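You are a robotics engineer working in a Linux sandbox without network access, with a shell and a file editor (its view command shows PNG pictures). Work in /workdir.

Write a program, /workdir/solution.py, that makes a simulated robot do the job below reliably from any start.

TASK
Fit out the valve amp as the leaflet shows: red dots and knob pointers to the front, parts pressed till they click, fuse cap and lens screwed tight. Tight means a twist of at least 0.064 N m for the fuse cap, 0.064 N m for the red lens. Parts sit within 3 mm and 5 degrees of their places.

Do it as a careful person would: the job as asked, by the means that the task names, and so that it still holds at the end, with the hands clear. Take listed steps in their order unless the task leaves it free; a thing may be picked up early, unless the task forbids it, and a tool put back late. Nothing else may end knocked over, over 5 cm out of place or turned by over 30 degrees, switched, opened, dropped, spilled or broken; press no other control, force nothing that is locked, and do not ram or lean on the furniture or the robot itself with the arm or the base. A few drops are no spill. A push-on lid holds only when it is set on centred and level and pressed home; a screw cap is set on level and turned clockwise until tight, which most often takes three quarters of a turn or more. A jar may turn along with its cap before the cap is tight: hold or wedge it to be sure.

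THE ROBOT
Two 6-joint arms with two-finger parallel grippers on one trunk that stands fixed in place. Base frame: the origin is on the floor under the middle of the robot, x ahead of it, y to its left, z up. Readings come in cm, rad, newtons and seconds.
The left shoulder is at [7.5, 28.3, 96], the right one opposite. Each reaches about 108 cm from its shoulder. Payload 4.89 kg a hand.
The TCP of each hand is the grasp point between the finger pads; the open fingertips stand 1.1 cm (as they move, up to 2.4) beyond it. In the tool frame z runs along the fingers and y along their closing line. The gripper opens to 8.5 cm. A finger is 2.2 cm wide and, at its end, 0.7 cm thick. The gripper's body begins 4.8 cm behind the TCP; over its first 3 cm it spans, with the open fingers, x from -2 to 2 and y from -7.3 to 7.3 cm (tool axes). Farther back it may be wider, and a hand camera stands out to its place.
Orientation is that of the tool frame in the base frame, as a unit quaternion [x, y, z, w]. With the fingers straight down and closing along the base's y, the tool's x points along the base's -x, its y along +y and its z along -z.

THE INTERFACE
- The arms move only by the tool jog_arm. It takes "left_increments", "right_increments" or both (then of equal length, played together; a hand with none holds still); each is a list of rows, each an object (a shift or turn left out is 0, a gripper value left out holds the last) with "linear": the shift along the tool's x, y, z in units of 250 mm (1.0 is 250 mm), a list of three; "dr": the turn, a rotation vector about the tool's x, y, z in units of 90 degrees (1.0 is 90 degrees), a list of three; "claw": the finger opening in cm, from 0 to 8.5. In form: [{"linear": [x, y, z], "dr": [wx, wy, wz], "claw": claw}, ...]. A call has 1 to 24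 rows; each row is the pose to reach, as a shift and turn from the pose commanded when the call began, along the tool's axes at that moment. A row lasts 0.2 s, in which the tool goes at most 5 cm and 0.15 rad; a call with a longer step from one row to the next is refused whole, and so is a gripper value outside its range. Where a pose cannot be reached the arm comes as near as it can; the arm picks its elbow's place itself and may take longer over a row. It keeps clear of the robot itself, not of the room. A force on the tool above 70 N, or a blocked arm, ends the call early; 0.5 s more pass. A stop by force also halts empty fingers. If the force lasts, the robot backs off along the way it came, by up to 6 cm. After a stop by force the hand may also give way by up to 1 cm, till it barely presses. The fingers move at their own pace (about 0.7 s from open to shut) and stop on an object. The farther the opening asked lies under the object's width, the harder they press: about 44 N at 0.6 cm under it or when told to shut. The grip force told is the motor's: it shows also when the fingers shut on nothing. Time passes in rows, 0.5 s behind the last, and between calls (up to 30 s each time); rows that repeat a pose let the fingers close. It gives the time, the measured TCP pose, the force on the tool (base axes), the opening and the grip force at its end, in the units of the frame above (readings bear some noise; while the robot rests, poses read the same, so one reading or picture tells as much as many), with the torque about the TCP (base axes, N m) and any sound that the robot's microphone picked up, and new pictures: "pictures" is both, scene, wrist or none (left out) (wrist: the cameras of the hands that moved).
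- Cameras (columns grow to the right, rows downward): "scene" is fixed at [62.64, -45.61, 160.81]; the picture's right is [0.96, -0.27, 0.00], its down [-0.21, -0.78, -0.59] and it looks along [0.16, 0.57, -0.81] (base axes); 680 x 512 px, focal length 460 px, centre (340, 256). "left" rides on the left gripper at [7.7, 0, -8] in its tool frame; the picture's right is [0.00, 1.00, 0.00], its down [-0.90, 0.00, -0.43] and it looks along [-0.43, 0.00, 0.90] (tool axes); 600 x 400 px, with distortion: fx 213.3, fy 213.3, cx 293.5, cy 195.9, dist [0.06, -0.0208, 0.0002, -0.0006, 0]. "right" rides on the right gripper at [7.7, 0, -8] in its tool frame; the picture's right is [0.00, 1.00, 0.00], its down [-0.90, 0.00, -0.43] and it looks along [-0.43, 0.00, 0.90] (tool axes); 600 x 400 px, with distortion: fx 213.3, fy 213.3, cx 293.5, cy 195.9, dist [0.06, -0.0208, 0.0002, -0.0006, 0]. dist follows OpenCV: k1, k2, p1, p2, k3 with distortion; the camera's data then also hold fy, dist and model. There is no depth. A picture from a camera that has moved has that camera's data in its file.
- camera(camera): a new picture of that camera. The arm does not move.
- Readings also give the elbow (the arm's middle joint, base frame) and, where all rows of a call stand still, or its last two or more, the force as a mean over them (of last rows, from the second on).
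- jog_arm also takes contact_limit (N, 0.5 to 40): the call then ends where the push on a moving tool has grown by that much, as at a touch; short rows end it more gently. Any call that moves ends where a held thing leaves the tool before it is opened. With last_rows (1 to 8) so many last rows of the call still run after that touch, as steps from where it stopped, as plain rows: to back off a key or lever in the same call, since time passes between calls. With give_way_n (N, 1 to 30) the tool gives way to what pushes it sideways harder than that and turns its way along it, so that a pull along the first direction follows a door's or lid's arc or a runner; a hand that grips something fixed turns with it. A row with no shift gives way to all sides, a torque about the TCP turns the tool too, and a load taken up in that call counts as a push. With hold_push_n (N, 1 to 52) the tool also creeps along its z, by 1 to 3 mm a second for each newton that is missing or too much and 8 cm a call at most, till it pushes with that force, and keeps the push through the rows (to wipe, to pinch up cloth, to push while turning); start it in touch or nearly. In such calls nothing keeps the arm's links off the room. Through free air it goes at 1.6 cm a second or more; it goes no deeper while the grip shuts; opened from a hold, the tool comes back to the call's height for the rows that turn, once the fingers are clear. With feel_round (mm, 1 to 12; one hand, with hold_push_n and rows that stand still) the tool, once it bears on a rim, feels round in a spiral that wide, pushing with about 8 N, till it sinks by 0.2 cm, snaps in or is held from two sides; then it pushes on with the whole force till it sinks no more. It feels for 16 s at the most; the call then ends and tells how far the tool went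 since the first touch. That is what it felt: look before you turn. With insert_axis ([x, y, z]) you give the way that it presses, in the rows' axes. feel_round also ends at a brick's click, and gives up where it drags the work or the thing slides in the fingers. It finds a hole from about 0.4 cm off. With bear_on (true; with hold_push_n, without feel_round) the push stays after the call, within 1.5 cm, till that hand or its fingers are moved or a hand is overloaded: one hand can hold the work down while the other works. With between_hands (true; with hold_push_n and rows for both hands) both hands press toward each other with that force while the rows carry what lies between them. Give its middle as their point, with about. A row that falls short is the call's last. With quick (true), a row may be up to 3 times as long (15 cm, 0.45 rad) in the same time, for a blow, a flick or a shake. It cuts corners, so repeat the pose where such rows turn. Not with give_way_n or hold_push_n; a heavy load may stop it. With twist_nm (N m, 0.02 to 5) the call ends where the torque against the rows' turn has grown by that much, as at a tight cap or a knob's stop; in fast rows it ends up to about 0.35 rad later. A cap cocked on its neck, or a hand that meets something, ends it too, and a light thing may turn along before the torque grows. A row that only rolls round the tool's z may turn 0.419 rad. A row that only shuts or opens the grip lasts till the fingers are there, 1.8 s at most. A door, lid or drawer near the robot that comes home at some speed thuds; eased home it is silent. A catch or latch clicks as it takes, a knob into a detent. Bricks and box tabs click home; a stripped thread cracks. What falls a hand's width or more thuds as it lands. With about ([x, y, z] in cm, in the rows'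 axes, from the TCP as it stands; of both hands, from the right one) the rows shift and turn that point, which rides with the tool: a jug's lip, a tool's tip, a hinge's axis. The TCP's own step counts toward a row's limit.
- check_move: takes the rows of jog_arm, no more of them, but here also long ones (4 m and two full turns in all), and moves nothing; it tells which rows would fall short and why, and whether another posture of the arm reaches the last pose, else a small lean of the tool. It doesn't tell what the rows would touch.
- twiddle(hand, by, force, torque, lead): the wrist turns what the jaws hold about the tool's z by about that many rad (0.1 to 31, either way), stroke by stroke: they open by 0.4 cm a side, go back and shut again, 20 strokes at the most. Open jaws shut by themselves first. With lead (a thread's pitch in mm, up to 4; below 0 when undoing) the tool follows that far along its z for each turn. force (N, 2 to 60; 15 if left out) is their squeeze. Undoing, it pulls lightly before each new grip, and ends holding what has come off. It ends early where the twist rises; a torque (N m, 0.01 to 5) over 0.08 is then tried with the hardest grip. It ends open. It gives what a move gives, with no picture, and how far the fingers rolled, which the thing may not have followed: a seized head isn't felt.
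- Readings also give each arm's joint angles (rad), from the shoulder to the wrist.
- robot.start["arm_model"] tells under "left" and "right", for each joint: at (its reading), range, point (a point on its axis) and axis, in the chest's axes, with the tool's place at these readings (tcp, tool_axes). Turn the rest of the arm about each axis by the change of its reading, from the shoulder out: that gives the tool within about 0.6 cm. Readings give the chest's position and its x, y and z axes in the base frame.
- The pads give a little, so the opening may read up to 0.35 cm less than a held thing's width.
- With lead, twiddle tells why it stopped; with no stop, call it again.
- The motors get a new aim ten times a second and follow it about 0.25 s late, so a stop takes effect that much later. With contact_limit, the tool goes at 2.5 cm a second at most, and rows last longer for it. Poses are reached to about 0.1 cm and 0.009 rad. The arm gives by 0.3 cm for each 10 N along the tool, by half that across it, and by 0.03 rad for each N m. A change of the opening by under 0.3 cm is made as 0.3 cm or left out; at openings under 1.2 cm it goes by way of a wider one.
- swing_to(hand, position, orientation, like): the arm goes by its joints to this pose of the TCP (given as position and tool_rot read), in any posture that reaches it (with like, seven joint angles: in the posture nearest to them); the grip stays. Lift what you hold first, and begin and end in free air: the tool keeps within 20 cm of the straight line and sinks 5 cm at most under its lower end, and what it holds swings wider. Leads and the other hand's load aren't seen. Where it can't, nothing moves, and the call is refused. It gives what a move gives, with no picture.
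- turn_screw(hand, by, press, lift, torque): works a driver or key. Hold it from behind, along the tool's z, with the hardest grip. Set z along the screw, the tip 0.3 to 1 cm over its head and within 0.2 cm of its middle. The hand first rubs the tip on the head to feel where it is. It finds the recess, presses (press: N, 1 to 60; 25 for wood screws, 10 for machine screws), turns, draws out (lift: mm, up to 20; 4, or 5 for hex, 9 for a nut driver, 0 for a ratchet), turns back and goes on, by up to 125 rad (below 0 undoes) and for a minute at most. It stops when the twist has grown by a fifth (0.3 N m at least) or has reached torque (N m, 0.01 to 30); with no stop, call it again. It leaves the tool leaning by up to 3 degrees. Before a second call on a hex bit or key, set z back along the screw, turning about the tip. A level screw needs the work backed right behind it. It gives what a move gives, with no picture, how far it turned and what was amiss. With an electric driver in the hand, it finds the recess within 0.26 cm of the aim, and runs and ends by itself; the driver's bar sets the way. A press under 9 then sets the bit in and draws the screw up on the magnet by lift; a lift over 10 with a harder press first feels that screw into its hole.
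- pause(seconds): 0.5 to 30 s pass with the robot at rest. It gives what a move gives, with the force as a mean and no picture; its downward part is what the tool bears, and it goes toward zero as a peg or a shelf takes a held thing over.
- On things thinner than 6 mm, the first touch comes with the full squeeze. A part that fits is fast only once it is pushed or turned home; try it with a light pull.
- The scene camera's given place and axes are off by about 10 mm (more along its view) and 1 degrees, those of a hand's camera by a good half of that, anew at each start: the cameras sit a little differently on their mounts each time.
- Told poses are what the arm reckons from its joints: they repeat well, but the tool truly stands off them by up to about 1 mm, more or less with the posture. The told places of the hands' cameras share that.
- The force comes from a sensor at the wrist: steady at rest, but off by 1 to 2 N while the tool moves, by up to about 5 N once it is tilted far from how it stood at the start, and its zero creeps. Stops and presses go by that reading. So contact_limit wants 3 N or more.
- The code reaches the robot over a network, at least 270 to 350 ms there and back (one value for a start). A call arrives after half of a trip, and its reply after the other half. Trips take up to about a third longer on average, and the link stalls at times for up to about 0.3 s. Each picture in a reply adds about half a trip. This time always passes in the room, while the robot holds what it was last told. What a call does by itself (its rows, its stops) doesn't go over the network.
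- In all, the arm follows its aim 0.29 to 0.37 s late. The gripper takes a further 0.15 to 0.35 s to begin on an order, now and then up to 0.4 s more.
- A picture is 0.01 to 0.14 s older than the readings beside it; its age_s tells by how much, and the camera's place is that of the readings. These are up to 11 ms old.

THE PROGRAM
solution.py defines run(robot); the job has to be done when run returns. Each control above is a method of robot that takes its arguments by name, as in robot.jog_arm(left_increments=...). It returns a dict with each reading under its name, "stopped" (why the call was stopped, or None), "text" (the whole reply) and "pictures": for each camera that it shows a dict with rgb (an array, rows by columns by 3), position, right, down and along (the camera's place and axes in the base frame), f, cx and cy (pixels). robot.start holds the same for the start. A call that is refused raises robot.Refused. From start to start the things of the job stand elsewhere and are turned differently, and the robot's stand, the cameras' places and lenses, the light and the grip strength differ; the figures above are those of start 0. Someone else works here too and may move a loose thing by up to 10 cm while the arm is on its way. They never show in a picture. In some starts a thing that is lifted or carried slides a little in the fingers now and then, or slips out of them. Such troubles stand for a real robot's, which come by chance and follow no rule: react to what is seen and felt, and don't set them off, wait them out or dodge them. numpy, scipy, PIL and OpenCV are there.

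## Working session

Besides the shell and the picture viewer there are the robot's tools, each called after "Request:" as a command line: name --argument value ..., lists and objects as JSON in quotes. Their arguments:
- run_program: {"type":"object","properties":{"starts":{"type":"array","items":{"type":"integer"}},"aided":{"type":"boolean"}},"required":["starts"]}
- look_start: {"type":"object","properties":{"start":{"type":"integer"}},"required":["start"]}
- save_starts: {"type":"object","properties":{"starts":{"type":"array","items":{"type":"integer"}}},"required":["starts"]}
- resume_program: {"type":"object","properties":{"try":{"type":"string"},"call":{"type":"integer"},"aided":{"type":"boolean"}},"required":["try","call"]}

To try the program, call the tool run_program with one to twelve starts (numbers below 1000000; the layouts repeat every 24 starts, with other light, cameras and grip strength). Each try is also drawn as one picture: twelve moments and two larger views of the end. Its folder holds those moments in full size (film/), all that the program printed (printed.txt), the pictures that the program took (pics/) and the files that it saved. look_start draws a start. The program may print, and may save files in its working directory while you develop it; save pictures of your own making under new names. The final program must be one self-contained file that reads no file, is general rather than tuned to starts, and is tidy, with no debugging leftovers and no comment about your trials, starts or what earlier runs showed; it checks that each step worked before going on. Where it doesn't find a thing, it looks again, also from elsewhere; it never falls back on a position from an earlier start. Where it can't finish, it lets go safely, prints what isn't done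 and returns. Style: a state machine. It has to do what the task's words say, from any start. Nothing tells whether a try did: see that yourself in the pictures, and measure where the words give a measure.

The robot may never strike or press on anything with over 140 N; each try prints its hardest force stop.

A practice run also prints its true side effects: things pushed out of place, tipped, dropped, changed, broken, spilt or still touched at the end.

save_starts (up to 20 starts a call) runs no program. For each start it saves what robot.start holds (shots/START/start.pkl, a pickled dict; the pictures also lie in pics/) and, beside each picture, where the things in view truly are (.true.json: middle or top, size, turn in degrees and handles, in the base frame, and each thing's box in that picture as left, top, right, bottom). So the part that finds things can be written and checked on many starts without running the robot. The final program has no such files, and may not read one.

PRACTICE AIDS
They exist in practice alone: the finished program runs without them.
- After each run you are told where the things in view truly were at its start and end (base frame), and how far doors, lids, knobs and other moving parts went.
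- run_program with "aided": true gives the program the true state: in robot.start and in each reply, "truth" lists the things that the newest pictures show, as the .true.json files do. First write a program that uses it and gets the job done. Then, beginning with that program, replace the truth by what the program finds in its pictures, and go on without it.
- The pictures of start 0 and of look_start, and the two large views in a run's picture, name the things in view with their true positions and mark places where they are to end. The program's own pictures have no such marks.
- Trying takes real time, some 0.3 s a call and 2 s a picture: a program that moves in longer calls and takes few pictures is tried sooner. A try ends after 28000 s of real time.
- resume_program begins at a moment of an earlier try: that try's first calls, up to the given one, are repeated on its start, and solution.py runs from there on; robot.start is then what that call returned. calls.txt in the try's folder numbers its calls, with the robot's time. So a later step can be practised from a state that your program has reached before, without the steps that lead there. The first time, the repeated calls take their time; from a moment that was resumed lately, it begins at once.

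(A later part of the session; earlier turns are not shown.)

```bash
cd /workdir && cat src/a_geometry.py src/b_models.py
```

```text
"""Fits out the valve amp in the leaflet's order.

The program finds the amp, calibrates the hand cameras on its red dots and then, part by part,
finds the part by fitting its shape to pictures, plans a grasp, sets the part down and takes it
anew where that is needed, and presses or screws it home. `Fitter` at the end is the state machine.

Lengths are in cm, and poses are 4x4 matrices (or stacks of them). The amp's frame has its origin
in the middle of the top plate, x towards the back and y to the left. A part's frame has its
origin in the middle of its foot, z towards its top and x towards its red dot or pointer.
"""
from contextlib import suppress
from dataclasses import dataclass, field, replace
from functools import cached_property, lru_cache
from itertools import product

import cv2
import numpy as np
from scipy.ndimage import gaussian_filter, grey_dilation
from scipy.optimize import least_squares
from scipy.spatial.transform import Rotation

RANDOM = np.random.default_rng(0)
UP = np.array([0.0, 0.0, 1.0])


# ---------------------------------------------------------------- geometry

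def pose_of(rotation, position):
    rotation, position = np.asarray(rotation, float), np.asarray(position, float)
    pose = np.zeros(np.broadcast_shapes(rotation.shape[:-2], position.shape[:-1]) + (4, 4))
    pose[..., :3, :3], pose[..., :3, 3], pose[..., 3, 3] = rotation, position, 1
    return pose


def vectors(*parts):
    return np.stack(np.broadcast_arrays(*parts), -1).astype(float)


def shift(x=0.0, y=0.0, z=0.0):
    return pose_of(np.eye(3), vectors(x, y, z))


def spin(rotation_vectors):
    flat = Rotation.from_rotvec(np.reshape(rotation_vectors, (-1, 3))).as_matrix()
    return pose_of(flat.reshape(np.shape(rotation_vectors) + (3,)), np.zeros(3))


def turn(axis, degrees):
    i, j = {"x": (1, 2), "y": (2, 0), "z": (0, 1)}[axis]
    pose = np.tile(np.eye(4), np.shape(degrees) + (1, 1))
    pose[..., i, i] = pose[..., j, j] = np.cos(np.radians(degrees))
    pose[..., j, i] = np.sin(np.radians(degrees))
    pose[..., i, j] = -pose[..., j, i]
    return pose


def inverse(pose):
    rotation = np.swapaxes(pose[..., :3, :3], -1, -2)
    return pose_of(rotation, -(rotation @ pose[..., :3, 3:])[..., 0])


def place(pose, points):
    """Points (M, 3) given in each pose's frame, in the outer frame: (..., M, 3)."""
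    return np.asarray(points, float) @ np.swapaxes(pose[..., :3, :3], -1, -2) + pose[..., None, :3, 3]


def origin(pose):
    return pose[..., :3, 3]


def axis_of(pose, name):
    return pose[..., :3, "xyz".index(name)]


def length(v):
    return np.sqrt(dot(v, v))


def unit(v):
    return v / np.maximum(length(v), 1e-9)[..., None]


def dot(a, b):
    return np.einsum("...i,...i->...", a, b)


def angle(a, b):
    return np.degrees(np.arccos(np.clip(dot(unit(a), unit(b)), -1, 1)))


def heading(v):
    return np.degrees(np.arctan2(v[..., 1], v[..., 0]))


def wrap(degrees):
    return (degrees + 180) % 360 - 180


def aimed(position, z, x):
    """The pose whose z axis is `z` and whose x axis lies as near to `x` as it can."""
    z, x = np.broadcast_arrays(unit(np.asarray(z, float)), np.asarray(x, float))
    y = unit(np.cross(z, x))
    return pose_of(np.stack([np.cross(y, z), y, z], -1), position)


def grid(*ranges):
    """All combinations of the ranges' values, as one flat array for each range."""
    return [a.ravel() for a in np.meshgrid(*[np.asarray(r, float) for r in ranges], indexing="ij")]


@dataclass
class Solid:
    """A box, or a cylinder along its z if `round`."""
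    pose: np.ndarray
    half: np.ndarray
    round: bool = False

    def moved(self, pose):
        return Solid(pose @ self.pose, self.half, self.round)

    def distance(self, points):
        local = np.abs((points - origin(self.pose).astype(points.dtype)) @ self.pose[:3, :3].astype(points.dtype))
        x, y, z = (local[..., i] - float(self.half[i]) for i in range(3))
        side = np.hypot(local[..., 0], local[..., 1]) - float(self.half[0]) if self.round else _corner(x, y)
        return _corner(side, z)

    def depth(self, eye, rays):
        """How far each ray goes from the eye till it meets the solid."""
        start = ((eye - origin(self.pose)) @ self.pose[:3, :3]).astype(np.float32)
        x, y, z = (self.pose[:3, :3].T.astype(np.float32) @ rays.T) + np.float32(1e-9)
        spans = [((-h - s) / r, (h - s) / r) for h, s, r in zip(self.half.astype(np.float32), start, (x, y, z))]
        if self.round:
            a, b = x * x + y * y, x * start[0] + y * start[1]
            root = np.sqrt(np.maximum(b * b - a * (start[0] ** 2 + start[1] ** 2 - float(self.half[0]) ** 2), 0))
            spans[:2] = [((-b - root) / a, (-b + root) / a)]
        near = np.max([np.minimum(*s) for s in spans], 0)
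        far = np.min([np.maximum(*s) for s in spans], 0)
        return np.where((near < far) & (near > 0), near, np.float32(np.inf))


def _corner(a, b):
    return np.hypot(np.maximum(a, 0), np.maximum(b, 0)) + np.minimum(np.maximum(a, b), 0)


def box(x, y, z):
    low, high = np.sort(np.array([x, y, z], float)).T
    return Solid(shift(*(low + high) / 2), (high - low) / 2)


def cylinder(x, y, radius, z):
    return Solid(shift(x, y, (z[0] + z[1]) / 2), np.array([radius, radius, (z[1] - z[0]) / 2]), True)


def place_balls(pose, balls):
    """Balls (M, 4) are centres with radii."""
    centres = place(pose, balls[:, :3])
    return np.concatenate([centres, np.broadcast_to(balls[:, 3:], centres.shape[:-1] + (1,))], -1)


def clearance(balls, solids, cap=3.0):
    """For each set of balls (..., M, 4), its least distance from the solids, up to `cap`."""
    sets = balls.reshape((-1,) + balls.shape[-2:]).astype(np.float32)
    least = np.full(len(sets), cap, np.float32)
    if len(sets):
        middle = sets[..., :3].mean(0)
        spread = (length(sets[..., :3] - middle) + sets[..., 3]).max(0)
        for solid in solids:
            near = sets[:, solid.distance(middle) - spread < cap]
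            if near.size:
                least = np.minimum(least, (solid.distance(near[..., :3]) - near[..., 3]).min(1))
    return least.reshape(balls.shape[:-2])


def gap_between(balls, others):
    """For each set of balls (..., M, 4), its least distance from the matching set of others."""
    a, b = balls[..., :3], others[..., :3]
    squares = dot(a, a)[..., :, None] + dot(b, b)[..., None, :] - 2 * a @ np.swapaxes(b, -1, -2)
    return (np.sqrt(np.maximum(squares, 0)) - balls[..., :, None, 3] - others[..., None, :, 3]).min((-1, -2))


# ---------------------------------------------------------------- the robot's shape

SIDE = {"left": 1, "right": -1}
OTHER = {"left": "right", "right": "left"}
UPPER_ARM, FOREARM, WRIST_ACROSS, WRIST_AHEAD, TOOL_LENGTH = 42.5, 39.2, 13.4, 10.0, 24.2
REACH = UPPER_ARM + FOREARM
CAMERA_IN_TOOL = np.array([7.7, 0.0, -8.0])
POINTING_DOWN = np.diag([1.0, -1.0, -1.0, 1.0])
WIDE_OPEN = 8.5


def shoulder(hand):
    return np.array([6.0, 42.0 * SIDE[hand], 96.0])


def posture_for(hand, tool):
    """The arm's posture at tool poses, and how far (in cm or the like) it is from its limits.

    A posture is: the heading of the arm's plane, the wrist's distance and height in that plane,
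    and the wrist's pitch, swing and roll."""
    side, along, across = SIDE[hand], axis_of(tool, "z"), axis_of(tool, "x")
    wrist = origin(tool) - TOOL_LENGTH * along - shoulder(hand)
    radius = np.maximum(length(wrist[..., :2]), WRIST_ACROSS + 1)
    plane = np.arctan2(wrist[..., 1], wrist[..., 0]) + side * np.arcsin(WRIST_ACROSS / radius)
    out, normal = vectors(np.cos(plane), np.sin(plane), 0), vectors(-np.sin(plane), np.cos(plane), 0)
    link = unit(np.cross(along, normal))
    pitch = np.arctan2(-link[..., 2], dot(link, out))
    swing = np.arccos(np.clip(-side * dot(along, normal), -1, 1))
    roll = np.arctan2(dot(np.cross(link, across), along), -dot(link, across))
    wrist = wrist - WRIST_AHEAD * link
    posture = vectors(plane, dot(wrist, out), wrist[..., 2], pitch, swing, roll)
    slack = np.min([REACH - length(posture[..., 1:3]), posture[..., 1] - 22, 30 * (3.02 - np.abs(roll)),
                    30 * (np.sin(swing) - 0.35), 30 * (1.2 - pitch), 30 * (pitch + 1.7)], 0)
    return posture, slack


def arm_at(hand, posture):
    """The tool's poses at these postures, and balls that cover the arm's links."""
    side = SIDE[hand]
    plane, far, high, pitch, swing, roll = (posture[..., i, None] for i in range(6))
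    out = np.cos(plane) * [1, 0, 0] + np.sin(plane) * [0, 1, 0]
    normal = np.cross(UP, out)
    link = np.cos(pitch) * out - np.sin(pitch) * UP
    along = -side * np.cos(swing) * normal + np.sin(swing) * np.cross(normal, link)
    first = shoulder(hand) + far * out + high * UP
    second = first - side * WRIST_ACROSS * normal
    third = second + WRIST_AHEAD * link
    tool = aimed(third + TOOL_LENGTH * along, along, -np.cos(roll) * link + np.sin(roll) * np.cross(along, link))
    span = np.hypot(far, high)
    rise = np.arctan2(high, far) + np.arccos(np.clip(
        (span ** 2 + UPPER_ARM ** 2 - FOREARM ** 2) / (2 * span * UPPER_ARM), -1, 1))
    elbow = shoulder(hand) + UPPER_ARM * (np.cos(rise) * out + np.sin(rise) * UP)
    balls = [(elbow + t * (first - elbow), 5.5) for t in np.linspace(0, 1, 7)]
    balls += [(shoulder(hand) + t * (elbow - shoulder(hand)) - side * 13.8 * normal, 7) for t in (0.4, 0.6, 0.8, 1)]
    balls += [((first + second) / 2, 4.5), (second, 5.8), (third, 5.8)]
    return tool, np.stack([np.concatenate([c, np.full_like(plane, r)], -1) for c, r in balls], -2)


def fingertip(gap):
    """How far the fingertips stand beyond the TCP at this opening."""
    return 2.4 + 5.7 * (np.sqrt(1 - ((gap / 2 - 0.586) / 5.7) ** 2) - 0.9947)


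@lru_cache(None)
def gripper_balls(gap):
    """Balls that cover the gripper and its camera, in the tool's frame."""
    y, z = gap / 2, fingertip(gap)
    finger = [(x, y + 0.35, z - 0.35, 0.35) for x in (-0.75, 0, 0.75)]
    finger += [(x, y + out, z - back, 0.1) for x in (-1, 1) for out, back in ((0.1, 0.1), (0.6, 0.1), (1.25, 0.9))]
    finger += [(x, y + 0.68, z - back, 0.68) for x in (-0.5, 0.5) for back in (1.2, 2.1, 3, 3.9)]
    finger += [(x, y + out, z - 5.1, 0.75) for x in (-0.65, 0.65) for out in (0.95, 1.8, 2.6)]
    for t in (0.3, 0.6, 0.9):
        finger += [(x, (1 - t) * (y + 0.95) + t * 1.3, (1 - t) * (z - 5.1) - t * 8.3, 0.8) for x in (-1.2, 1.2)]
        finger += [(0, (1 - t) * (y + 2.6) + t * 6, (1 - t) * (z - 5.1) - t * (8.5 - 0.26 * gap), 1.1)]
    body = [(0, y, -6.8, 2) for y in (-1, 1)] + [(0, y, -9, 2.7) for y in (-2, 2)]
    body += [(0, 0, -z, 4.1) for z in (12.8, 16, 19.5)] + [(-3.8, y, -10.3, 2.1) for y in (-0.7, 0.7)]
    body += [(8.2, 0, -9.3, 2), (5.5, 0, -11, 1.2)]
    return np.array(finger + [(x, -y, z, r) for x, y, z, r in finger] + body)


def gripper_solids(gap):
    """What a hand's camera sees of its own gripper, in the tool's frame."""
    y, z = gap / 2, fingertip(gap)
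    solids = [box((-2.1, 2.1), (-3, 3), (-10, -4.7))]
    for s in (-1, 1):
        solids += [box((-1.2, 1.2), (s * (y - 0.05), s * (y + 1.45)), (z - 4.4, z + 0.1)),
                   box((-1.5, 1.5), (s * y, s * (y + 3.4)), (z - 5.7, z - 4.2)),
                   box((-2.05, 2.05), (s * 0.6 * y, s * 7.3), (-8.5, z - 4.6))]
    return solids


# ---------------------------------------------------------------- the amp and its tray

PLATE_HEIGHT = 79.7
TABLE, TRAY, FOAM = -5.7, -5.2, -4.0
RED_DOTS = np.array([(-4.18, y, 0.03) for y in (12.2, 6.6, 1.0, -5.8, -12.2)] + [(3.62, y, 0.03) for y in (11.6, 5.8, 0)])
PLATE, FRONT_STRIP = box((-10, 10), (-16, 16), (TRAY, 0)), box((-10, -4.8), (-16, 16), (TRAY, 0))
TRANSFORMER = box((2.9, 9.5), (-14.6, -6.9), (0, 6.4))
BIG_FOAM, SMALL_FOAM = box((-2.7, 9.5), (19.5, 37.5), (TRAY, FOAM)), box((-10.3, -5.7), (20.5, 36.5), (TRAY, -4.3))
FUSE_BLOCK = box((-9.75, -7.25), (-22.25, -19.75), (TRAY, -3.9))
AMP_SOLIDS = [
    PLATE, TRANSFORMER, BIG_FOAM, SMALL_FOAM, FUSE_BLOCK,
    *[cylinder(5.8, y, 1.5, (0, 1.0)) for y in (11.6, 5.8, 0)],
    *[cylinder(-2, y, 1.5, (0, 1.0)) for y in (-5.8, -12.2)],
    *[cylinder(-2, y, 1.25, (0, 1.55)) for y in (12.2, 6.6, 1.0)],
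    *[cylinder(-7.6, y, 0.3, (0, 1.4)) for y in (12.5, 7.5, 2.5, -2.5)],
    cylinder(-7.6, -7.6, 0.5, (0, 0.9)), cylinder(-7.6, -13, 0.95, (0, 1.2)), cylinder(-7.6, -13, 0.58, (0, 1.85)),
]
TRAY_SOLIDS = [
    box((-30, 60), (-80, 80), (TABLE - 6, TABLE)), box((-12.6, 12.6), (-39.5, 39.5), (TABLE, TRAY)),
    *[box((12.2 * s, 12.7 * s), (-39.5, 39.5), (TABLE, -4.4)) for s in (-1, 1)],
    *[box((-12.6, 12.6), (39.1 * s, 39.6 * s), (TABLE, -4.4)) for s in (-1, 1)],
    *[box((8.4 * s, 10.8 * s), (14.4 * t, 16.8 * t), (TRAY, -4.0)) for s in (-1, 1) for t in (-1, 1)],
]
WALL = box((-200, 200), (59, 99), (-100, 100))
CLUTTER_ZONE = box((-25, 25), (-50, 56), (TABLE, 5.5))
LEAFLET_ZONE = box((0, 10), (-26, 28), (0, 31)).moved(shift(13, 0, TABLE) @ turn("y", 30))


# ---------------------------------------------------------------- the parts

class Look:
    """Samples of how a round part looks, in a frame on its axis whose x points at the camera.

    A sample is a point, a vector and two normals; it shows if either normal faces the camera. For
    an edge the vector is its stretch of that edge, for a patch of colour its normal times its area.
    A dome's samples are offsets from its middle, in a frame that is tipped up towards the camera."""

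    def __init__(self):
        self.rows = []

    def add(self, points, vector, normal, other, paint, dome=np.nan):
        for row in zip(*np.broadcast_arrays(points, vector, normal, other)):
            self.rows.append((np.array(row), paint, dome))
        return self

    def wall(self, z, radius, paint=None, sides=True):
        """A cylinder's or cone's wall from z[0] to z[1]."""
        count = int(np.clip(round((z[1] - z[0]) / 0.7), 1, 6))
        share = (np.arange(count) + 0.5) / count
        low, high = np.broadcast_to(radius, 2)
        heights, radii, step = z[0] + share * (z[1] - z[0]), low + share * (high - low), (z[1] - z[0]) / count
        for side in (-1, 1) if sides else ():
            self.add(vectors(0, side * radii, heights), [0, side * (high - low) / count, step], UP, -UP, "edge")
        for out in outward([-42, 0, 42]) if paint else ():
            self.add(radii[:, None] * out + heights[:, None] * UP, 0.8 * out * step * low, out, out, paint)
        return self

    def ring(self, z, radius, face=0, front=True):
        """A circular edge; its far half shows only across an end face, whose normal is `face` along z."""
        count = 12 if radius > 1 else 8
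        out = outward((np.arange(count) + 0.5) * 360 / count)
        out = out if face else out[out[:, 0] > 0]
        return self.add(radius * out + z * UP, np.cross(UP, out) * radius * 6.28 / count,
                        out if front else face * UP, face * UP if face else out, "edge")

    def end(self, z, radius, face, paint, area=None):
        """A patch of colour on an end face, sampled at this radius."""
        return self.add(radius * outward([45, 135, 225, 315]) + z * UP, face * UP * (area or 2 * radius ** 2),
                        face * UP, face * UP, paint)

    def dome(self, z, radius, paint):
        x, y, _ = outward(np.arange(-75, 76, 30)).T
        self.add(radius * vectors(0, y, x), 0.52 * radius * vectors(0, x, -y), [1, 0, 0], [1, 0, 0], "edge", z)
        inside = 0.45 * radius * vectors(0, [-1, 0, 1], [0.3, 1, 0.3])
        return self.add(inside, [0.5 * radius ** 2, 0, 0], [1, 0, 0], [1, 0, 0], paint, z)

    def block(self, half, middle):
        """The twelve edges of a box."""
        axes = np.eye(3)
        for i, first, second in product(range(3), (-1, 1), (-1, 1)):
            one, two = first * axes[(i + 1) % 3], second * axes[(i + 2) % 3]
            count = int(np.clip(half[i], 0, 6))
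            for share in (np.arange(count) + 0.5) / max(count, 1) * 2 - 1:
                self.add([middle + half * (one + two + share * axes[i])], 2 * half * axes[i] / count, one, two, "edge")
        return self

    def patch(self, points, normal, area, paint):
        return self.add(points, area * np.asarray(normal), normal, normal, paint)

    @cached_property
    def table(self):
        samples, paints, domes = zip(*self.rows)
        return np.array(samples, np.float32), np.array(paints), np.array(domes, np.float32)


def outward(degrees):
    return vectors(np.cos(np.radians(degrees)), np.sin(np.radians(degrees)), 0)


@dataclass(eq=False)
class Kind:
    """A kind of part. It may be gripped between the heights in `body`. `mark` holds radii and heights
    on its dot or pointer, `bore` the height and radius of a dark hole that tells its ends apart."""
    name: str
    height: float
    radius: float
    body: tuple
    look: Look
    seats: list
    mark: list = None
    holes: list = ()
    bore: tuple = None
    half_length: float = None

    @property
    def width(self):
        return 2 * self.radius

    @cached_property
    def solid(self):
        if self.half_length:
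            return box((-self.half_length, self.half_length), (-self.radius, self.radius), (0, self.height))
        return cylinder(0, 0, self.radius, (0, self.height))

    @cached_property
    def balls(self):
        if self.half_length:
            x, y, z = grid(np.linspace(-8.3, 8.3, 9), (-2.4, 2.4), np.linspace(0.2, 9.8, 4))
            return np.r_[vectors(x, y, z, 0.2), vectors([-9.1, 9.1], 0, 0.55, 0.55)]
        small = min(0.45, self.radius)
        rims = [(*(self.radius - small) * out[:2], z, small) for out in outward(np.arange(0, 360, 60))
                for z in (self.body[0] + small, self.height - small)]
        core = min(self.radius, self.height / 2)
        return np.array(rims + [(0, 0, small, small)]
                        + [(0, 0, z, core) for z in np.linspace(core, self.height - core, int(self.height / 1.5) + 1)])

    def samples(self, poses, eye, stride=1):
        """Points, vectors, visibility and paints of its look at these poses, seen from `eye`."""
        table, paints, domes = (column[::stride] for column in self.look.table)
        frames = poses if self.half_length else aimed(origin(poses), axis_of(poses, "z"), eye - origin(poses))
        frames = frames.astype(np.float32)
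        seen_from = place(inverse(frames), eye[None]).astype(np.float32)
        local = np.repeat(table[None], len(poses), 0)
        round_ = ~np.isnan(domes)
        if round_.any():
            middle = np.float32(domes[round_][0] * UP)
            tip = turn("y", angle(seen_from[:, 0] - middle, UP) - 90)[:, None, :3, :3]
            local[:, round_] = local[:, round_] @ np.swapaxes(tip, -1, -2)
            local[:, round_, 0] += middle
        way = seen_from - local[:, :, 0]
        facing = (dot(way, local[:, :, 2]) > 0) | (dot(way, local[:, :, 3]) > 0)
        axes = np.swapaxes(frames[:, :3, :3], -1, -2)
        return local[:, :, 0] @ axes + origin(frames)[:, None], local[:, :, 1] @ axes, facing, paints


def dot_at(radius, height):
    return [(radius, height + off) for off in (-0.12, 0, 0.12)]


def octal_valve(base, glass):
    look = Look().wall((1.05, 2.8), 1.58, base).ring(1.05, 1.58, -1).ring(2.8, 1.58)
    look.wall((3.9, 6.9), 0.9, "glass").ring(7.1, 1.0, 1)
    for (z0, r0), (z1, r1) in zip(glass, glass[1:]):
        look.wall((z0, z1), (r0, r1))
    return look.dome(*glass[-1], "glass")


def cage_look():
    look = Look().block(np.array([8.45, 2.55, 5]), 5 * UP)
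    for s in (-1, 1):
        for normal in ([1, 0, 0], [-1, 0, 0]):
            look.patch(vectors(8.4 * s, *grid((-2.1, 2.1), (0.5, 3.5, 6.5, 9.5))), normal, 2, "black")
        look.patch(vectors(np.linspace(-8, 8, 6), 2.55 * s, [[0.35], [9.65]]).reshape(-1, 3), [0, s, 0], 2, "black")
    return look


def leaflet_look():
    x, z = grid(np.linspace(-20.4, 20.4, 7), np.linspace(0.5, 29, 5))
    margin = (np.abs(x) > 20) | (z < 1)
    look = Look().block(np.array([21, 0.05, 14.85]), 14.85 * UP)
    return look.patch(vectors(x, 0, z)[margin], [0, 1, 0], 5, "paper")


LEAFLET = Kind("leaflet", 29.7, 0.3, None, leaflet_look(), [], half_length=21)
CAGE = Kind("cage", 10.0, 2.6, (7.2, 10), cage_look(), [(5.8, 5.8, 0)], half_length=8.5)
POWER_VALVE = Kind("power valve", 9.0, 1.45, (1.05, 7.9), octal_valve("base", [(2.9, 1.45), (7.55, 1.45)]),
                   [(5.8, 11.6, 0.1), (5.8, 5.8, 0.1)], dot_at(1.58, 1.85), [(7, 35, -5.0), (7, 28.5, -5.0)])
RECTIFIER = Kind("rectifier", 9.0, 1.78, (1.05, 7.9),
                 octal_valve("brown", [(2.9, 1.4), (5.2, 1.8), (7.0, 1.3), (7.75, 1.25)]),
                 [(5.8, 0, 0.1)], dot_at(1.58, 1.85), [(7, 22, -5.0)])
CAPACITOR = Kind("capacitor", 7.0, 1.6, (0.95, 7.0),
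                 Look().wall((0.95, 2.7), 1.6, "black").wall((2.7, 7.0), 1.6, "can").ring(0.95, 1.6, -1)
                 .ring(2.7, 1.6).ring(7.0, 1.6, 1).end(7.0, 0.9, 1, "metal").end(0.95, 1.25, -1, "black", 1),
                 [(-2, -5.8, 0.1), (-2, -12.2, 0.1)], dot_at(1.6, 1.85), [(0, 25, -5.0), (0, 32, -5.0)])
SMALL_VALVE = Kind("small valve", 5.5, 1.05, (0.75, 4.3),
                   Look().wall((0.05, 0.7), 0.55).wall((0.8, 4.25), 1.05).wall((4.25, 4.9), (1.05, 0.55))
                   .wall((4.95, 5.5), 0.1).wall((1.6, 3.7), 0.63, "glass").ring(0.75, 1.05, -1).ring(4.25, 1.05)
                   .end(4.9, 0.4, 1, "glass"),
                   [(-2, y, 0.15) for y in (12.2, 6.6, 1.0)], dot_at(1.05, 2.85),
                   [(-8, y, -4.9) for y in (22.5, 28.5, 34.5)])
SHIELD = Kind("shield", 5.8, 1.45, (0, 5.8),
              Look().wall((0, 5.8), 1.45, "metal").wall((1.5, 4.3), 0.6).ring(0, 1.45, -1).ring(5.8, 1.42, 1)
              .ring(5.8, 0.58, 1, front=False).end(5.8, 1.0, 1, "metal", 1.2),
              [(-2, y, 0.2) for y in (12.2, 6.6, 1.0)], bore=(5.8, 0.58))
KNOB = Kind("knob", 1.7, 1.0, (0.3, 1.7),
            Look().wall((0.25, 1.7), (0.98, 0.9), "cream").ring(0.1, 1.18, -1).ring(1.7, 0.9, 1)
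            .end(1.7, 0.55, 1, "cream").end(0, 0.8, -1, "cream", 0.8),
            [(-7.6, y, 0.25) for y in (12.5, 7.5, 2.5, -2.5)],
            [(0.45, 1.7), (0.7, 1.7), (0.94, 1.35), (0.96, 1.0), (0.98, 0.65)])
FUSE = Kind("fuse", 3.2, 0.3, (0, 3.2),
            Look().wall((0, 0.65), 0.3, "metal").wall((0.65, 2.55), 0.3).wall((2.55, 3.2), 0.3, "metal")
            .ring(0, 0.3, -1).ring(0.65, 0.3).ring(2.55, 0.3).ring(3.2, 0.3, 1).end(3.2, 0.1, 1, "metal", 0.07),
            [(-7.6, -13, 0)], holes=[(-8.5, -21, TRAY)])
FUSE_CAP = Kind("fuse cap", 2.3, 0.94, (0, 2.3),
                Look().wall((0, 2.3), 0.93, "black").ring(0, 0.93, -1).ring(2.3, 0.93, 1)
                .ring(0, 0.6, -1, front=False).end(2.3, 0.55, 1, "black").end(0, 0.55, -1, "black"),
                [(-7.6, -13, 1.2)], bore=(0, 0.6))
LENS = Kind("lens", 1.55, 0.9, (0, 1.0),
            Look().wall((0, 0.9), 0.88, "metal").ring(0, 0.88, -1).ring(0.9, 0.88, 1).ring(0.95, 0.7)
            .dome(0.87, 0.68, "red").end(1.3, 0.25, 1, "red", 0.4),
            [(-7.6, -7.6, 0.3)])

ORDER = (POWER_VALVE, RECTIFIER, CAGE, CAPACITOR, SMALL_VALVE, SHIELD, KNOB, FUSE, FUSE_CAP, LENS)
PLAINEST_FIRST = (CAGE, RECTIFIER, POWER_VALVE, CAPACITOR, KNOB, FUSE_CAP, LENS, SHIELD, SMALL_VALVE, FUSE)
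SCREWED = (FUSE_CAP, LENS)

# The means and spreads of each paint's lightness, redness and yellowness (see View.tones).
METAL = ((0.0, 0.02, 0.04), (0.4, 0.045, 0.055))
BLUE = ((-0.55, -0.47, -0.54), (0.35, 0.2, 0.13))
PAINTS = {
    "metal": [METAL], "blue": [BLUE], "can": [METAL, BLUE, ((-0.4, 0.15, 0.2), (0.35, 0.1, 0.14))],
    "black": [((-1.3, 0.02, 0.01), (0.45, 0.06, 0.06))],
    "base": [((-1.35, 0.5, -0.08), (0.3, 0.18, 0.06))],
    "brown": [((-1.1, 0.72, 0.12), (0.3, 0.1, 0.07))],
    "glass": [((-0.45, 0.08, 0.06), (0.35, 0.09, 0.06))],
    "cream": [((0.05, 0.05, 0.16), (0.45, 0.025, 0.035)), ((0.55, 0.02, 0.07), (0.15, 0.03, 0.05))],
    "red": [((-0.6, 1.05, 0.07), (0.35, 0.3, 0.09))],
    "paper": [((0.35, 0.04, 0.06), (0.35, 0.05, 0.06))],
}
```

```bash
cd /workdir && cat src/g_fitter.py
```

```text
# ---------------------------------------------------------------- the job

# A look is a point on the bench, the way from it to the camera (both in the amp's frame) and the distance.
DOT_LOOKS = [((0, 4, 0), (-0.5, 0.1, 1), 24), ((0, 4, 0), (-0.3, 0.55, 1), 20), ((0, 4, 0), (-0.45, -0.35, 1), 20),
             ((0, -2, 0), (-0.2, 0, 1), 18), ((0, 7, 0), (-0.7, 0, 1), 18)]
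DOT_ROLLS = (0, -75, 75, 40, -40)
BENCH_LOOKS = [((0, 30, -4), (-0.8, -0.1, 1), 27), ((2, 30, -4), (0, 0, 1), 28), ((2, 44, -5), (-0.1, -0.2, 1), 27),
               ((-4, 44, -5), (-0.6, 0, 1), 27), ((-14, 28, -5), (-0.3, 0, 1), 27),
               ((0, -26, -4), (-0.8, 0.1, 1), 27), ((0, -26, -4), (0, 0, 1), 28), ((12, -26, -5), (-0.3, 0.2, 1), 27),
               ((12, -34, -5), (-0.3, -0.5, 1), 27), ((-6, -40, -5), (-0.3, -0.2, 1), 27)]
SETBACKS_PER_PART, CLEAR_MARK, TIGHT = 10, 0.13, 0.095


class Fitter:
    """The state machine: each state is a method that does one step, checks it and returns the next state."""

    def __init__(self, robot):
        self.bench = Bench()
        self.rig, self.planner = Rig(robot, self.bench), Planner(self.bench)
        self.jobs = [(kind, seat) for kind in ORDER for seat in kind.seats]
        self.start_views = [self.rig.view(name, picture) for name, picture in robot.start["pictures"].items()]
        self.views, self.wrong_amps, self.mistaken = [], [], []
        self.hand = self.part = self.plan = self.last_seen = self.sightings = self.as_gripped = None
        self.setbacks = self.searches = self.moves = 0

    def run(self):
        state = self.find_amp
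        while state:
            try:
                state = state()
            except Setback as setback:
                print(f"{state.__name__}: {setback}")
                self.setbacks, self.moves = self.setbacks + 1, 0
                self.planner.boldness = 0.7 * self.setbacks
                state = self.recover if self.setbacks < SETBACKS_PER_PART else self.give_up

    @property
    def seat(self):
        return self.bench.seat(*self.jobs[0])

    @property
    def held(self):
        """The held part in the base frame."""
        held = self.rig.held[self.hand]
        return replace(held, pose=self.rig.tool(self.hand) @ held.pose)

    def nearest_hand(self, point):
        return min(self.planner.hands, key=lambda hand: length(point - shoulder(hand)))

    def look_at_bench(self, hand, point, way, distance, roll=0):
        amp = self.bench.amp
        return self.rig.look(hand, place(amp, [point])[0], amp[:3, :3] @ way, distance,
                             axis_of(amp @ turn("z", 180 + roll), "x"))

    # ------------------------------------------------------------ states: finding things

    def find_amp(self):
        """Find the amp, and calibrate both hands' cameras on its red dots."""
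        bench, sightings, hands = self.bench, [], []
        bench.amp = guess_amp(self.start_views, self.wrong_amps)
        if bench.amp is None:
            return self.give_up
        for hand in sorted(SIDE, key=lambda hand: length(origin(bench.amp) - shoulder(hand))):
            found = []
            for (point, way, distance), roll in zip(DOT_LOOKS, DOT_ROLLS):
                view = len(found) < 3 and self.look_at_bench(
                    hand, point, np.multiply(way, [1, SIDE[hand], 1]), distance, roll * SIDE[hand])
                dots, pixels = match_dots(view, bench.amp, bench.solids(), 4.5) if view else ([], [])
                if len(dots) >= 5:
                    found.append((view, dots, pixels))
                    bench.amp = adjust(bench.amp, sightings + found, [self.rig.cameras[name] for name in hands + [hand]])
            if len(found) >= 2:
                sightings, hands = sightings + found, hands + [hand]
                self.rig.cameras[hand].grey = tray_grey([view for view, _, _ in found], bench.amp, bench.solids())
        if not hands:
            self.wrong_amps.append(bench.amp)
            self.start_views = [self.rig.view("scene"), *self.start_views]
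            raise Setback("the amp is not where it seemed to be")
        self.planner.hands, self.sightings = hands, sightings
        return self.survey

    def survey(self):
        """Look over the whole bench, each time from somewhat different places."""
        bench, views = self.bench, []
        looks = [(self.nearest_hand(place(bench.amp, [point])[0]), point, way, distance)
                 for point, way, distance in BENCH_LOOKS]
        for hand, point, way, distance in sorted(looks, key=lambda look: look[0] in self.rig.parked):
            other = min(self.searches, 1) * RANDOM.normal(size=(2, 3)) * [1, 1, 0]
            views.append(self.look_at_bench(hand, point + 5 * other[0], way + 0.3 * other[1], distance))
        self.views, self.last_seen, self.mistaken = [view for view in views if view], None, []
        if self.sightings:
            self.views += [view for view, _, _ in self.sightings]
            sightings = [(view, *match_dots(view, bench.amp, bench.solids(), 0.6)) for view in self.views]
            bench.amp = adjust(bench.amp, [one for one in sightings if len(one[1]) >= 3],
                               [self.rig.cameras[hand] for hand in self.planner.hands])
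            for view in self.views:
                view.relocate()
            self.sightings = None
        if not bench.leaflet:
            bench.find_leaflet(self.views)
        return self.take_stock

    def look_around(self):
        """Look, from several sides, around the place where a part was last seen."""
        middle = place(inverse(self.bench.amp), [self.last_seen])[0] * [1, 1, 0] + [0, 0, FOAM]
        hand, ways = self.nearest_hand(self.last_seen), outward(np.array([180, 100, 260, 0]) + RANDOM.uniform(-30, 30))
        views = [self.look_at_bench(hand, middle + 3 * way, 0.45 * way + UP, 24) for way in ways]
        self.views, self.mistaken = [view for view in views if view], []
        return self.take_stock

    def take_stock(self):
        """Find every part that is still to be fitted, and look closely at the doubtful ones."""
        bench, doubtful = self.bench, []
        for kind in [kind for kind in PLAINEST_FIRST if bench.missing(kind)]:
            for part in bench.search(kind, self.views, self.last_seen):
                if not any(part.overlaps(other) for other in bench.loose + [p for p in self.mistaken if p.kind is kind]):
                    bench.loose.append(bench.polish(part, self.views))
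                    if part.stance != IN_HOLE and part.merit < PLAIN:
                        doubtful.append(bench.loose[-1])
                if not bench.missing(kind):
                    break
        if not any(map(bench.missing, ORDER)):
            bench.surveyed = True
        mistaken = [part for part in sorted(doubtful, key=lambda part: part.middle[1])
                    if not self.examine(self.nearest_hand(part.middle), part)]
        self.mistaken += mistaken
        if mistaken and len(self.mistaken) < 6:
            return self.take_stock
        if not any(map(bench.missing, ORDER)):
            self.searches = 0
            return self.choose
        self.searches += 1
        if self.searches <= 3:
            return self.look_around if self.last_seen is not None and self.searches == 1 else self.survey
        bench.surveyed, self.searches = True, 0
        if bench.missing(self.jobs[0][0]) == sum(kind is self.jobs[0][0] for kind, _ in self.jobs):
            raise Setback(f"can't find a {self.jobs[0][0].name}")
        return self.choose

    def examine(self, hand, part):
        """Take close pictures of a part and fit it anew. Gives the pictures, or none if the part isn't there."""
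        kind, lying = part.kind, part.stance == LYING
        front = heading(shoulder(hand) - part.middle)
        if lying:
            along = heading(axis_of(part.pose, "z"))
            sides = [along + np.clip(wrap(front - along), -25, 25), front,
                     along + 180 + np.clip(wrap(front - along - 180), -25, 25)]
        else:
            front = heading(-axis_of(self.bench.amp, "x"))
            sides = [front - 40, front + 40]
        distance = 13 + 0.8 * kind.height
        views = [self.rig.look(hand, part.middle, (0.3 if side == front else 0.8) * outward(side) + UP, distance)
                 for side in sides]
        views = [view for view in views if view]
        if not views:
            raise Setback(f"can't get a look at the {kind.name}")
        found = self.bench.polish(part, views)
        if found.merit < FAINT:
            self.bench.loose.remove(part)
            return []
        part.pose, part.spot, part.merit, part.marked = found.pose, found.spot, found.merit, False
        return views

    def read_mark(self, hand, part, views):
        """Find the dot or pointer of a standing part, going round it if need be."""
        front = heading(-axis_of(self.bench.amp, "x"))
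        for side in (0, 100, -100, 160, -160, None):
            degrees, clarity = find_mark(part.kind, part.pose, self.bench.evidence(views, part))
            if clarity > (0.3 if part.kind in (SMALL_VALVE, KNOB) else 0.18) or side is None:
                break
            views += filter(None, [self.rig.look(hand, part.middle, outward(front + side) + UP, 16)])
        if clarity < 0.06:
            raise Setback(f"can't see the mark on the {part.kind.name}")
        part.pose, part.marked = part.pose @ turn("z", degrees), True

    # ------------------------------------------------------------ states: moving a part

    def choose(self):
        """Choose the part, of the kind that is next, which is the easiest to pick up."""
        if not self.jobs:
            return self.finish
        parts = [part for part in self.bench.loose if part.kind is self.jobs[0][0]]
        if not parts:
            return self.survey
        strains = {part: self.planner.strains(part, part) for part in parts}
        self.part = self.part if self.part in parts and not self.setbacks else min(parts, key=lambda p: strains[p].min())
        direct = strains[self.part].min(2) + np.minimum(self.planner.at_seat(self.seat, self.part).min(2), 6)
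        self.hand = self.planner.hands[direct.min(1).argmin()] if np.isfinite(direct.min()) else self.nearest_hand(
            self.part.middle)
        return self.inspect

    def inspect(self):
        """Look closely at the part and at what lies around it, and plan its move."""
        part = self.part
        views = self.examine(self.hand, part)
        if not views:
            return self.lose(part)
        for other in self.bench.vanished(views):
            if other is not part and not self.examine(self.hand, other):
                return self.lose(other)
        if part.kind.mark and part.stance in (UPRIGHT, IN_HOLE):
            self.read_mark(self.hand, part, views)
        self.plan = self.planner.plan(part, self.seat)
        if np.isinf(self.plan.cost) or (self.setbacks > 2 and part.stance == LYING):
            self.plan = min(self.plan, self.planner.rescue(part), key=lambda plan: plan.cost)
        self.moves += 1
        if np.isinf(self.plan.cost) or self.moves > 8:
            raise Setback(f"no way to move the {part.kind.name}")
        self.hand, self.views = self.plan.hand, views
        return self.pick

    def lose(self, part):
        """A part is not where it was: look for it."""
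        print(f"the {part.kind.name} is no longer where it was")
        self.bench.loose = [other for other in self.bench.loose if other is not part]
        self.last_seen, self.searches = part.middle, 0
        return self.look_around

    def pick(self):
        rig, hand, part, plan = self.rig, self.hand, self.part, self.plan
        tool = part.pose @ plan.grasp
        opening = self.planner.opening(plan.width, tool, part)
        rig.travel(hand, tool @ shift(z=-BACK_OFF), opening)
        evidence = self.bench.evidence([rig.still_view(hand)], part)
        if evidence[0].shows(part.balls[:, :3]).mean() > 0.5 and judge(part.kind, part.pose[None], evidence, 1.5)[0] < 0.05:
            raise Setback(f"the {part.kind.name} does not show at its place")
        reply = rig.slide(hand, tool, 0.5, contact_limit=7)
        short = length(origin(rig.tool(hand)) - origin(tool))
        if short < 0.35:
            if not reply["stopped"]:
                rig.settle(hand, tool)
            rig.grip(hand, max(plan.width - 0.8, 0))
            if abs(rig.readings[hand + "_finger_gap"] - plan.width) < 0.3 + 0.04 * plan.width:
                return self.lift
            rig.grip(hand, opening)
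        rig.slide(hand, tool @ shift(z=-BACK_OFF))
        raise Setback(f"missed the {part.kind.name}" if short < 0.35 else f"touched something at the {part.kind.name}")

    def lift(self):
        rig, hand, part = self.rig, self.hand, self.part
        rise = self.bench.rise(part, part)
        self.bench.loose.remove(part)
        rig.held[hand] = replace(part, pose=inverse(self.plan.grasp))
        self.as_gripped = rig.held[hand].pose, rig.view(hand)
        rig.slide(hand, shift(z=rise) @ rig.tool(hand), 0.8)
        self.check_hold()
        return self.carry

    def check_hold(self):
        if self.rig.readings[self.hand + "_finger_gap"] < self.plan.width - 0.3 - 0.04 * self.plan.width:
            raise Setback(f"the {self.held.kind.name} has slipped out")

    def above_target(self):
        """The tool's pose that holds the part over its target."""
        target = self.plan.target
        return shift(z=self.bench.rise(target)) @ target.pose @ inverse(self.rig.held[self.hand].pose)

    def carry(self):
        self.rig.travel(self.hand, self.above_target())
        self.check_hold()
        return self.line_up

    def line_up(self):
        """See how the part sits in the fingers and where the amp is, and correct for both."""
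        rig, hand, target = self.rig, self.hand, self.plan.target
        view = rig.still_view(hand)
        self.follow_slip(view)
        if target.spot is None and target.kind.mark:
            self.follow_mark(view)
        dots, pixels = match_dots(view, self.bench.amp, self.bench.solids() + [self.held.solid], 1.2)
        if len(dots) >= 3:
            amp = adjust(self.bench.amp, [(view, dots, pixels)])
            if length(place(amp, dots) - place(self.bench.amp, dots)).mean() > 0.15:
                target.pose, self.bench.amp = amp @ inverse(self.bench.amp) @ target.pose, amp
        tool = target.pose @ inverse(rig.held[hand].pose)
        strain = self.planner.strain(hand, self.plan.width + 0.5, tool[None], self.bench.rise(target),
                                     self.bench.obstacles(), -0.1)
        if np.isinf(strain[0]):
            raise Setback(f"the {target.kind.name} does not sit right in the fingers")
        rig.slide(hand, self.above_target())
        rig.settle(hand, self.above_target())
        return self.enter

    def follow_slip(self, view):
        held = self.rig.held[self.hand]
        pose = find_slip(held.kind, *self.as_gripped, view)
        if pose is not None:
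            print(f"the {held.kind.name} has slid in the fingers")
            held.pose = pose

    def follow_mark(self, view):
        """Measure where the held part's mark points."""
        held = self.held
        degrees, clarity = find_mark(held.kind, shift(*centre_line(view, held)) @ held.pose, [Evidence(view, [])])
        if clarity < CLEAR_MARK or abs(degrees) > 20:
            raise Setback(f"the mark on the {held.kind.name} does not show at its place")
        self.rig.held[self.hand].pose = self.rig.held[self.hand].pose @ turn("z", degrees)

    def height_over_target(self):
        return self.held.pose[2, 3] - self.plan.target.pose[2, 3]

    def felt_at(self, height):
        """The part is felt to be this high over its target: it has slid in the fingers by the difference."""
        pose = shift(z=height - self.height_over_target()) @ self.held.pose
        self.rig.held[self.hand].pose = inverse(self.rig.tool(self.hand)) @ pose

    def enter(self):
        """Lower the part onto its target, feeling for the way in where it catches."""
        rig, hand, target = self.rig, self.hand, self.plan.target
        kind, to_seat = target.kind, target.spot is None
        flat = not to_seat and target.stance != IN_HOLE
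        near_enough = 1.0 if flat or (to_seat and kind in SCREWED) else 0.8 if to_seat and kind is CAPACITOR else 0.55
        rig.clicked = False
        if not rig.lower(hand, self.height_over_target() + 1.8)["stopped"]:
            raise Setback(f"the {kind.name} meets nothing at its place")
        self.check_hold()
        if to_seat and self.height_over_target() > 0.3:
            rig.press(hand, 7, self.height_over_target())
        if self.height_over_target() < -0.25:
            self.felt_at(0)
        elif self.height_over_target() > near_enough and not rig.clicked and not flat:
            if kind is not SHIELD and self.height_over_target() < 2.2 and rig.is_hemmed_in(hand):
                self.felt_at(near_enough / 2)
            elif rig.feel_round(hand):
                rig.lower(hand, self.height_over_target() + 0.5)
        if self.height_over_target() > near_enough and not rig.clicked:
            raise Setback(f"the {kind.name} catches on something")
        if not to_seat:
            return self.set_down
        return self.screw if kind in SCREWED else self.release if kind is FUSE else self.square_up

    def square_up(self):
        """Turn the part, where it stands in its seat, till its mark is straight to the front."""
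        rig, hand = self.rig, self.hand
        for _ in range(3 if self.held.kind.mark and not rig.clicked else 0):
            self.follow_mark(rig.still_view(hand))
            askew = wrap(heading(axis_of(self.plan.target.pose, "x")) - heading(axis_of(self.held.pose, "x")))
            if abs(askew) < 1.2:
                break
            axis = shift(*origin(self.held.pose))
            rig.slide(hand, axis @ turn("z", askew) @ inverse(axis) @ rig.tool(hand))
        return self.press_home

    def set_down(self):
        self.part = replace(self.plan.target, merit=PLAIN)
        self.let_go()
        self.bench.loose.append(self.part)
        return self.choose

    def let_go(self):
        rig, hand = self.rig, self.hand
        rig.grip(hand, self.planner.opening(self.plan.width, rig.tool(hand)))
        rig.held[hand] = None
        rig.slide(hand, rig.tool(hand) @ shift(z=-BACK_OFF), 0.8)

    def press_home(self):
        """Press the part till it clicks."""
        self.rig.press(self.hand, 55, self.height_over_target() + 0.4)
        return self.release if self.rig.clicked else self.press_on_top

    def press_on_top(self):
        """The fingers slide on the part before it clicks: press on its top with their tips."""
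        rig, hand, seat = self.rig, self.hand, self.seat
        held, holding = rig.held[hand], rig.tool(hand)
        opening = self.planner.opening(self.plan.width, holding)
        self.let_go()
        tips = pose_of(holding[:3, :3], origin(seat.pose) + (seat.kind.height + 2) * UP) @ shift(z=0.2 - fingertip(0))
        back = rig.tool(hand)
        rig.slide(hand, shift(z=max(tips[2, 3] - back[2, 3], 0) + 1) @ back)
        rig.slide(hand, tips)
        rig.grip(hand, 0)
        if rig.lower(hand, 3)["stopped"]:
            rig.press(hand, 58, 1)
        rig.slide(hand, tips)
        if rig.clicked:
            return self.count_fitted
        rig.grip(hand, opening)
        rig.slide(hand, back)
        rig.slide(hand, holding, 0.5, contact_limit=7)
        rig.grip(hand, max(self.plan.width - 0.8, 0))
        rig.held[hand] = replace(held, pose=inverse(rig.tool(hand)) @ seat.pose)
        raise Setback(f"the {seat.kind.name} does not click home")

    def screw(self):
        """Turn the part clockwise, stroke by stroke, till it is tight."""
        rig, hand, kind = self.rig, self.hand, self.held.kind
        rolls = np.arange(-180, 181, 3)
        tools = rig.tool(hand) @ turn("z", rolls)
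        free = posture_for(hand, tools)[1] > 0.7
        for depth in (0, self.height_over_target()):
            free &= clearance(place_balls(shift(z=0.5 - depth) @ tools, gripper_balls(kind.width + 0.9)),
                              self.bench.obstacles()) > 0.35
        first = max(rolls[~free & (rolls < 0)].max(initial=-183) + 3, -90)
        last = min(rolls[~free & (rolls > 0)].min(initial=183) - 3, 90)
        centre, roll, turned, zeros = rig.tool(hand), 0, 0, [rig.twist(hand)]
        while turned < 3000 and last - first > 15:
            stroke = centre @ turn("z", np.linspace(roll, last, int((last - roll) / 7.5) + 2)[1:])
            if rig.jog(hand, shift(z=-0.12) @ stroke, twist_nm=0.06)["stopped"] and self.tighten(np.mean(zeros)):
                if self.height_over_target() > 0.35:
                    raise Setback(f"the {kind.name} sits cocked on its thread")
                return self.release
            centre[:3, 3] = origin(rig.tool(hand)) + 0.008 * rig.force(hand) * [1, 1, 0]
            rig.grip(hand, kind.width + 0.9)
            roll, turned = first, turned + last - roll
            rig.slide(hand, centre @ turn("z", roll))
            rig.settle(hand, centre @ turn("z", roll))
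            zeros.append(rig.twist(hand))
            rig.grip(hand, kind.width - 0.4)
            self.check_hold()
        raise Setback(f"the {kind.name} does not get tight")

    def tighten(self, zero):
        """Turn on, little by little; tells whether the part came to bear the twist that makes it tight."""
        for _ in range(8):
            if self.rig.twist(self.hand) - zero > TIGHT:
                return True
            self.rig.jog(self.hand, self.rig.tool(self.hand) @ turn("z", [0.8, 1.6, 1.6]))
        return False

    def release(self):
        self.let_go()
        return self.count_fitted

    def count_fitted(self):
        kind, seat = self.jobs.pop(0)
        print(f"{kind.name} fitted")
        self.bench.fitted.append(Part(kind, inverse(self.bench.amp) @ self.bench.seat(kind, seat).pose))
        self.setbacks = self.moves = self.planner.boldness = 0
        return self.choose

    # ------------------------------------------------------------ states: setbacks and the end

    def recover(self):
        """After a setback: put aside what is held, or look for what was dropped, and start the part anew."""
        rig, hand = self.rig, self.hand
        if self.bench.amp is None or any(self.bench.amp is wrong for wrong in self.wrong_amps):
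            return self.find_amp
        if not (hand and rig.held[hand]):
            return self.choose
        held = self.held
        rig.slide(hand, shift(z=self.bench.rise(held)) @ rig.tool(hand), 0.8)
        try:
            self.check_hold()
        except Setback:
            rig.held[hand] = None
            return self.lose(held)
        self.follow_slip(rig.still_view(hand))
        plan = self.planner.put_aside(hand, rig.held[hand], self.plan.width)
        if np.isinf(plan.cost):
            raise Setback(f"no place to put down the {held.kind.name}")
        self.plan = plan
        return self.carry

    def give_up(self):
        print("not done:", ", ".join(kind.name for kind, _ in self.jobs))
        self.jobs = []
        if self.hand and self.rig.held[self.hand]:
            with suppress(Setback):
                self.rig.lower(self.hand, self.held.middle[2] - PLATE_HEIGHT - TABLE)
                self.let_go()
        return self.finish

    def finish(self):
        for hand in sorted(SIDE, key=lambda hand: hand != self.hand) if self.bench.amp is not None else ():
            with suppress(Setback):
                self.rig.park(hand)


def run(robot):
    Fitter(robot).run()
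```

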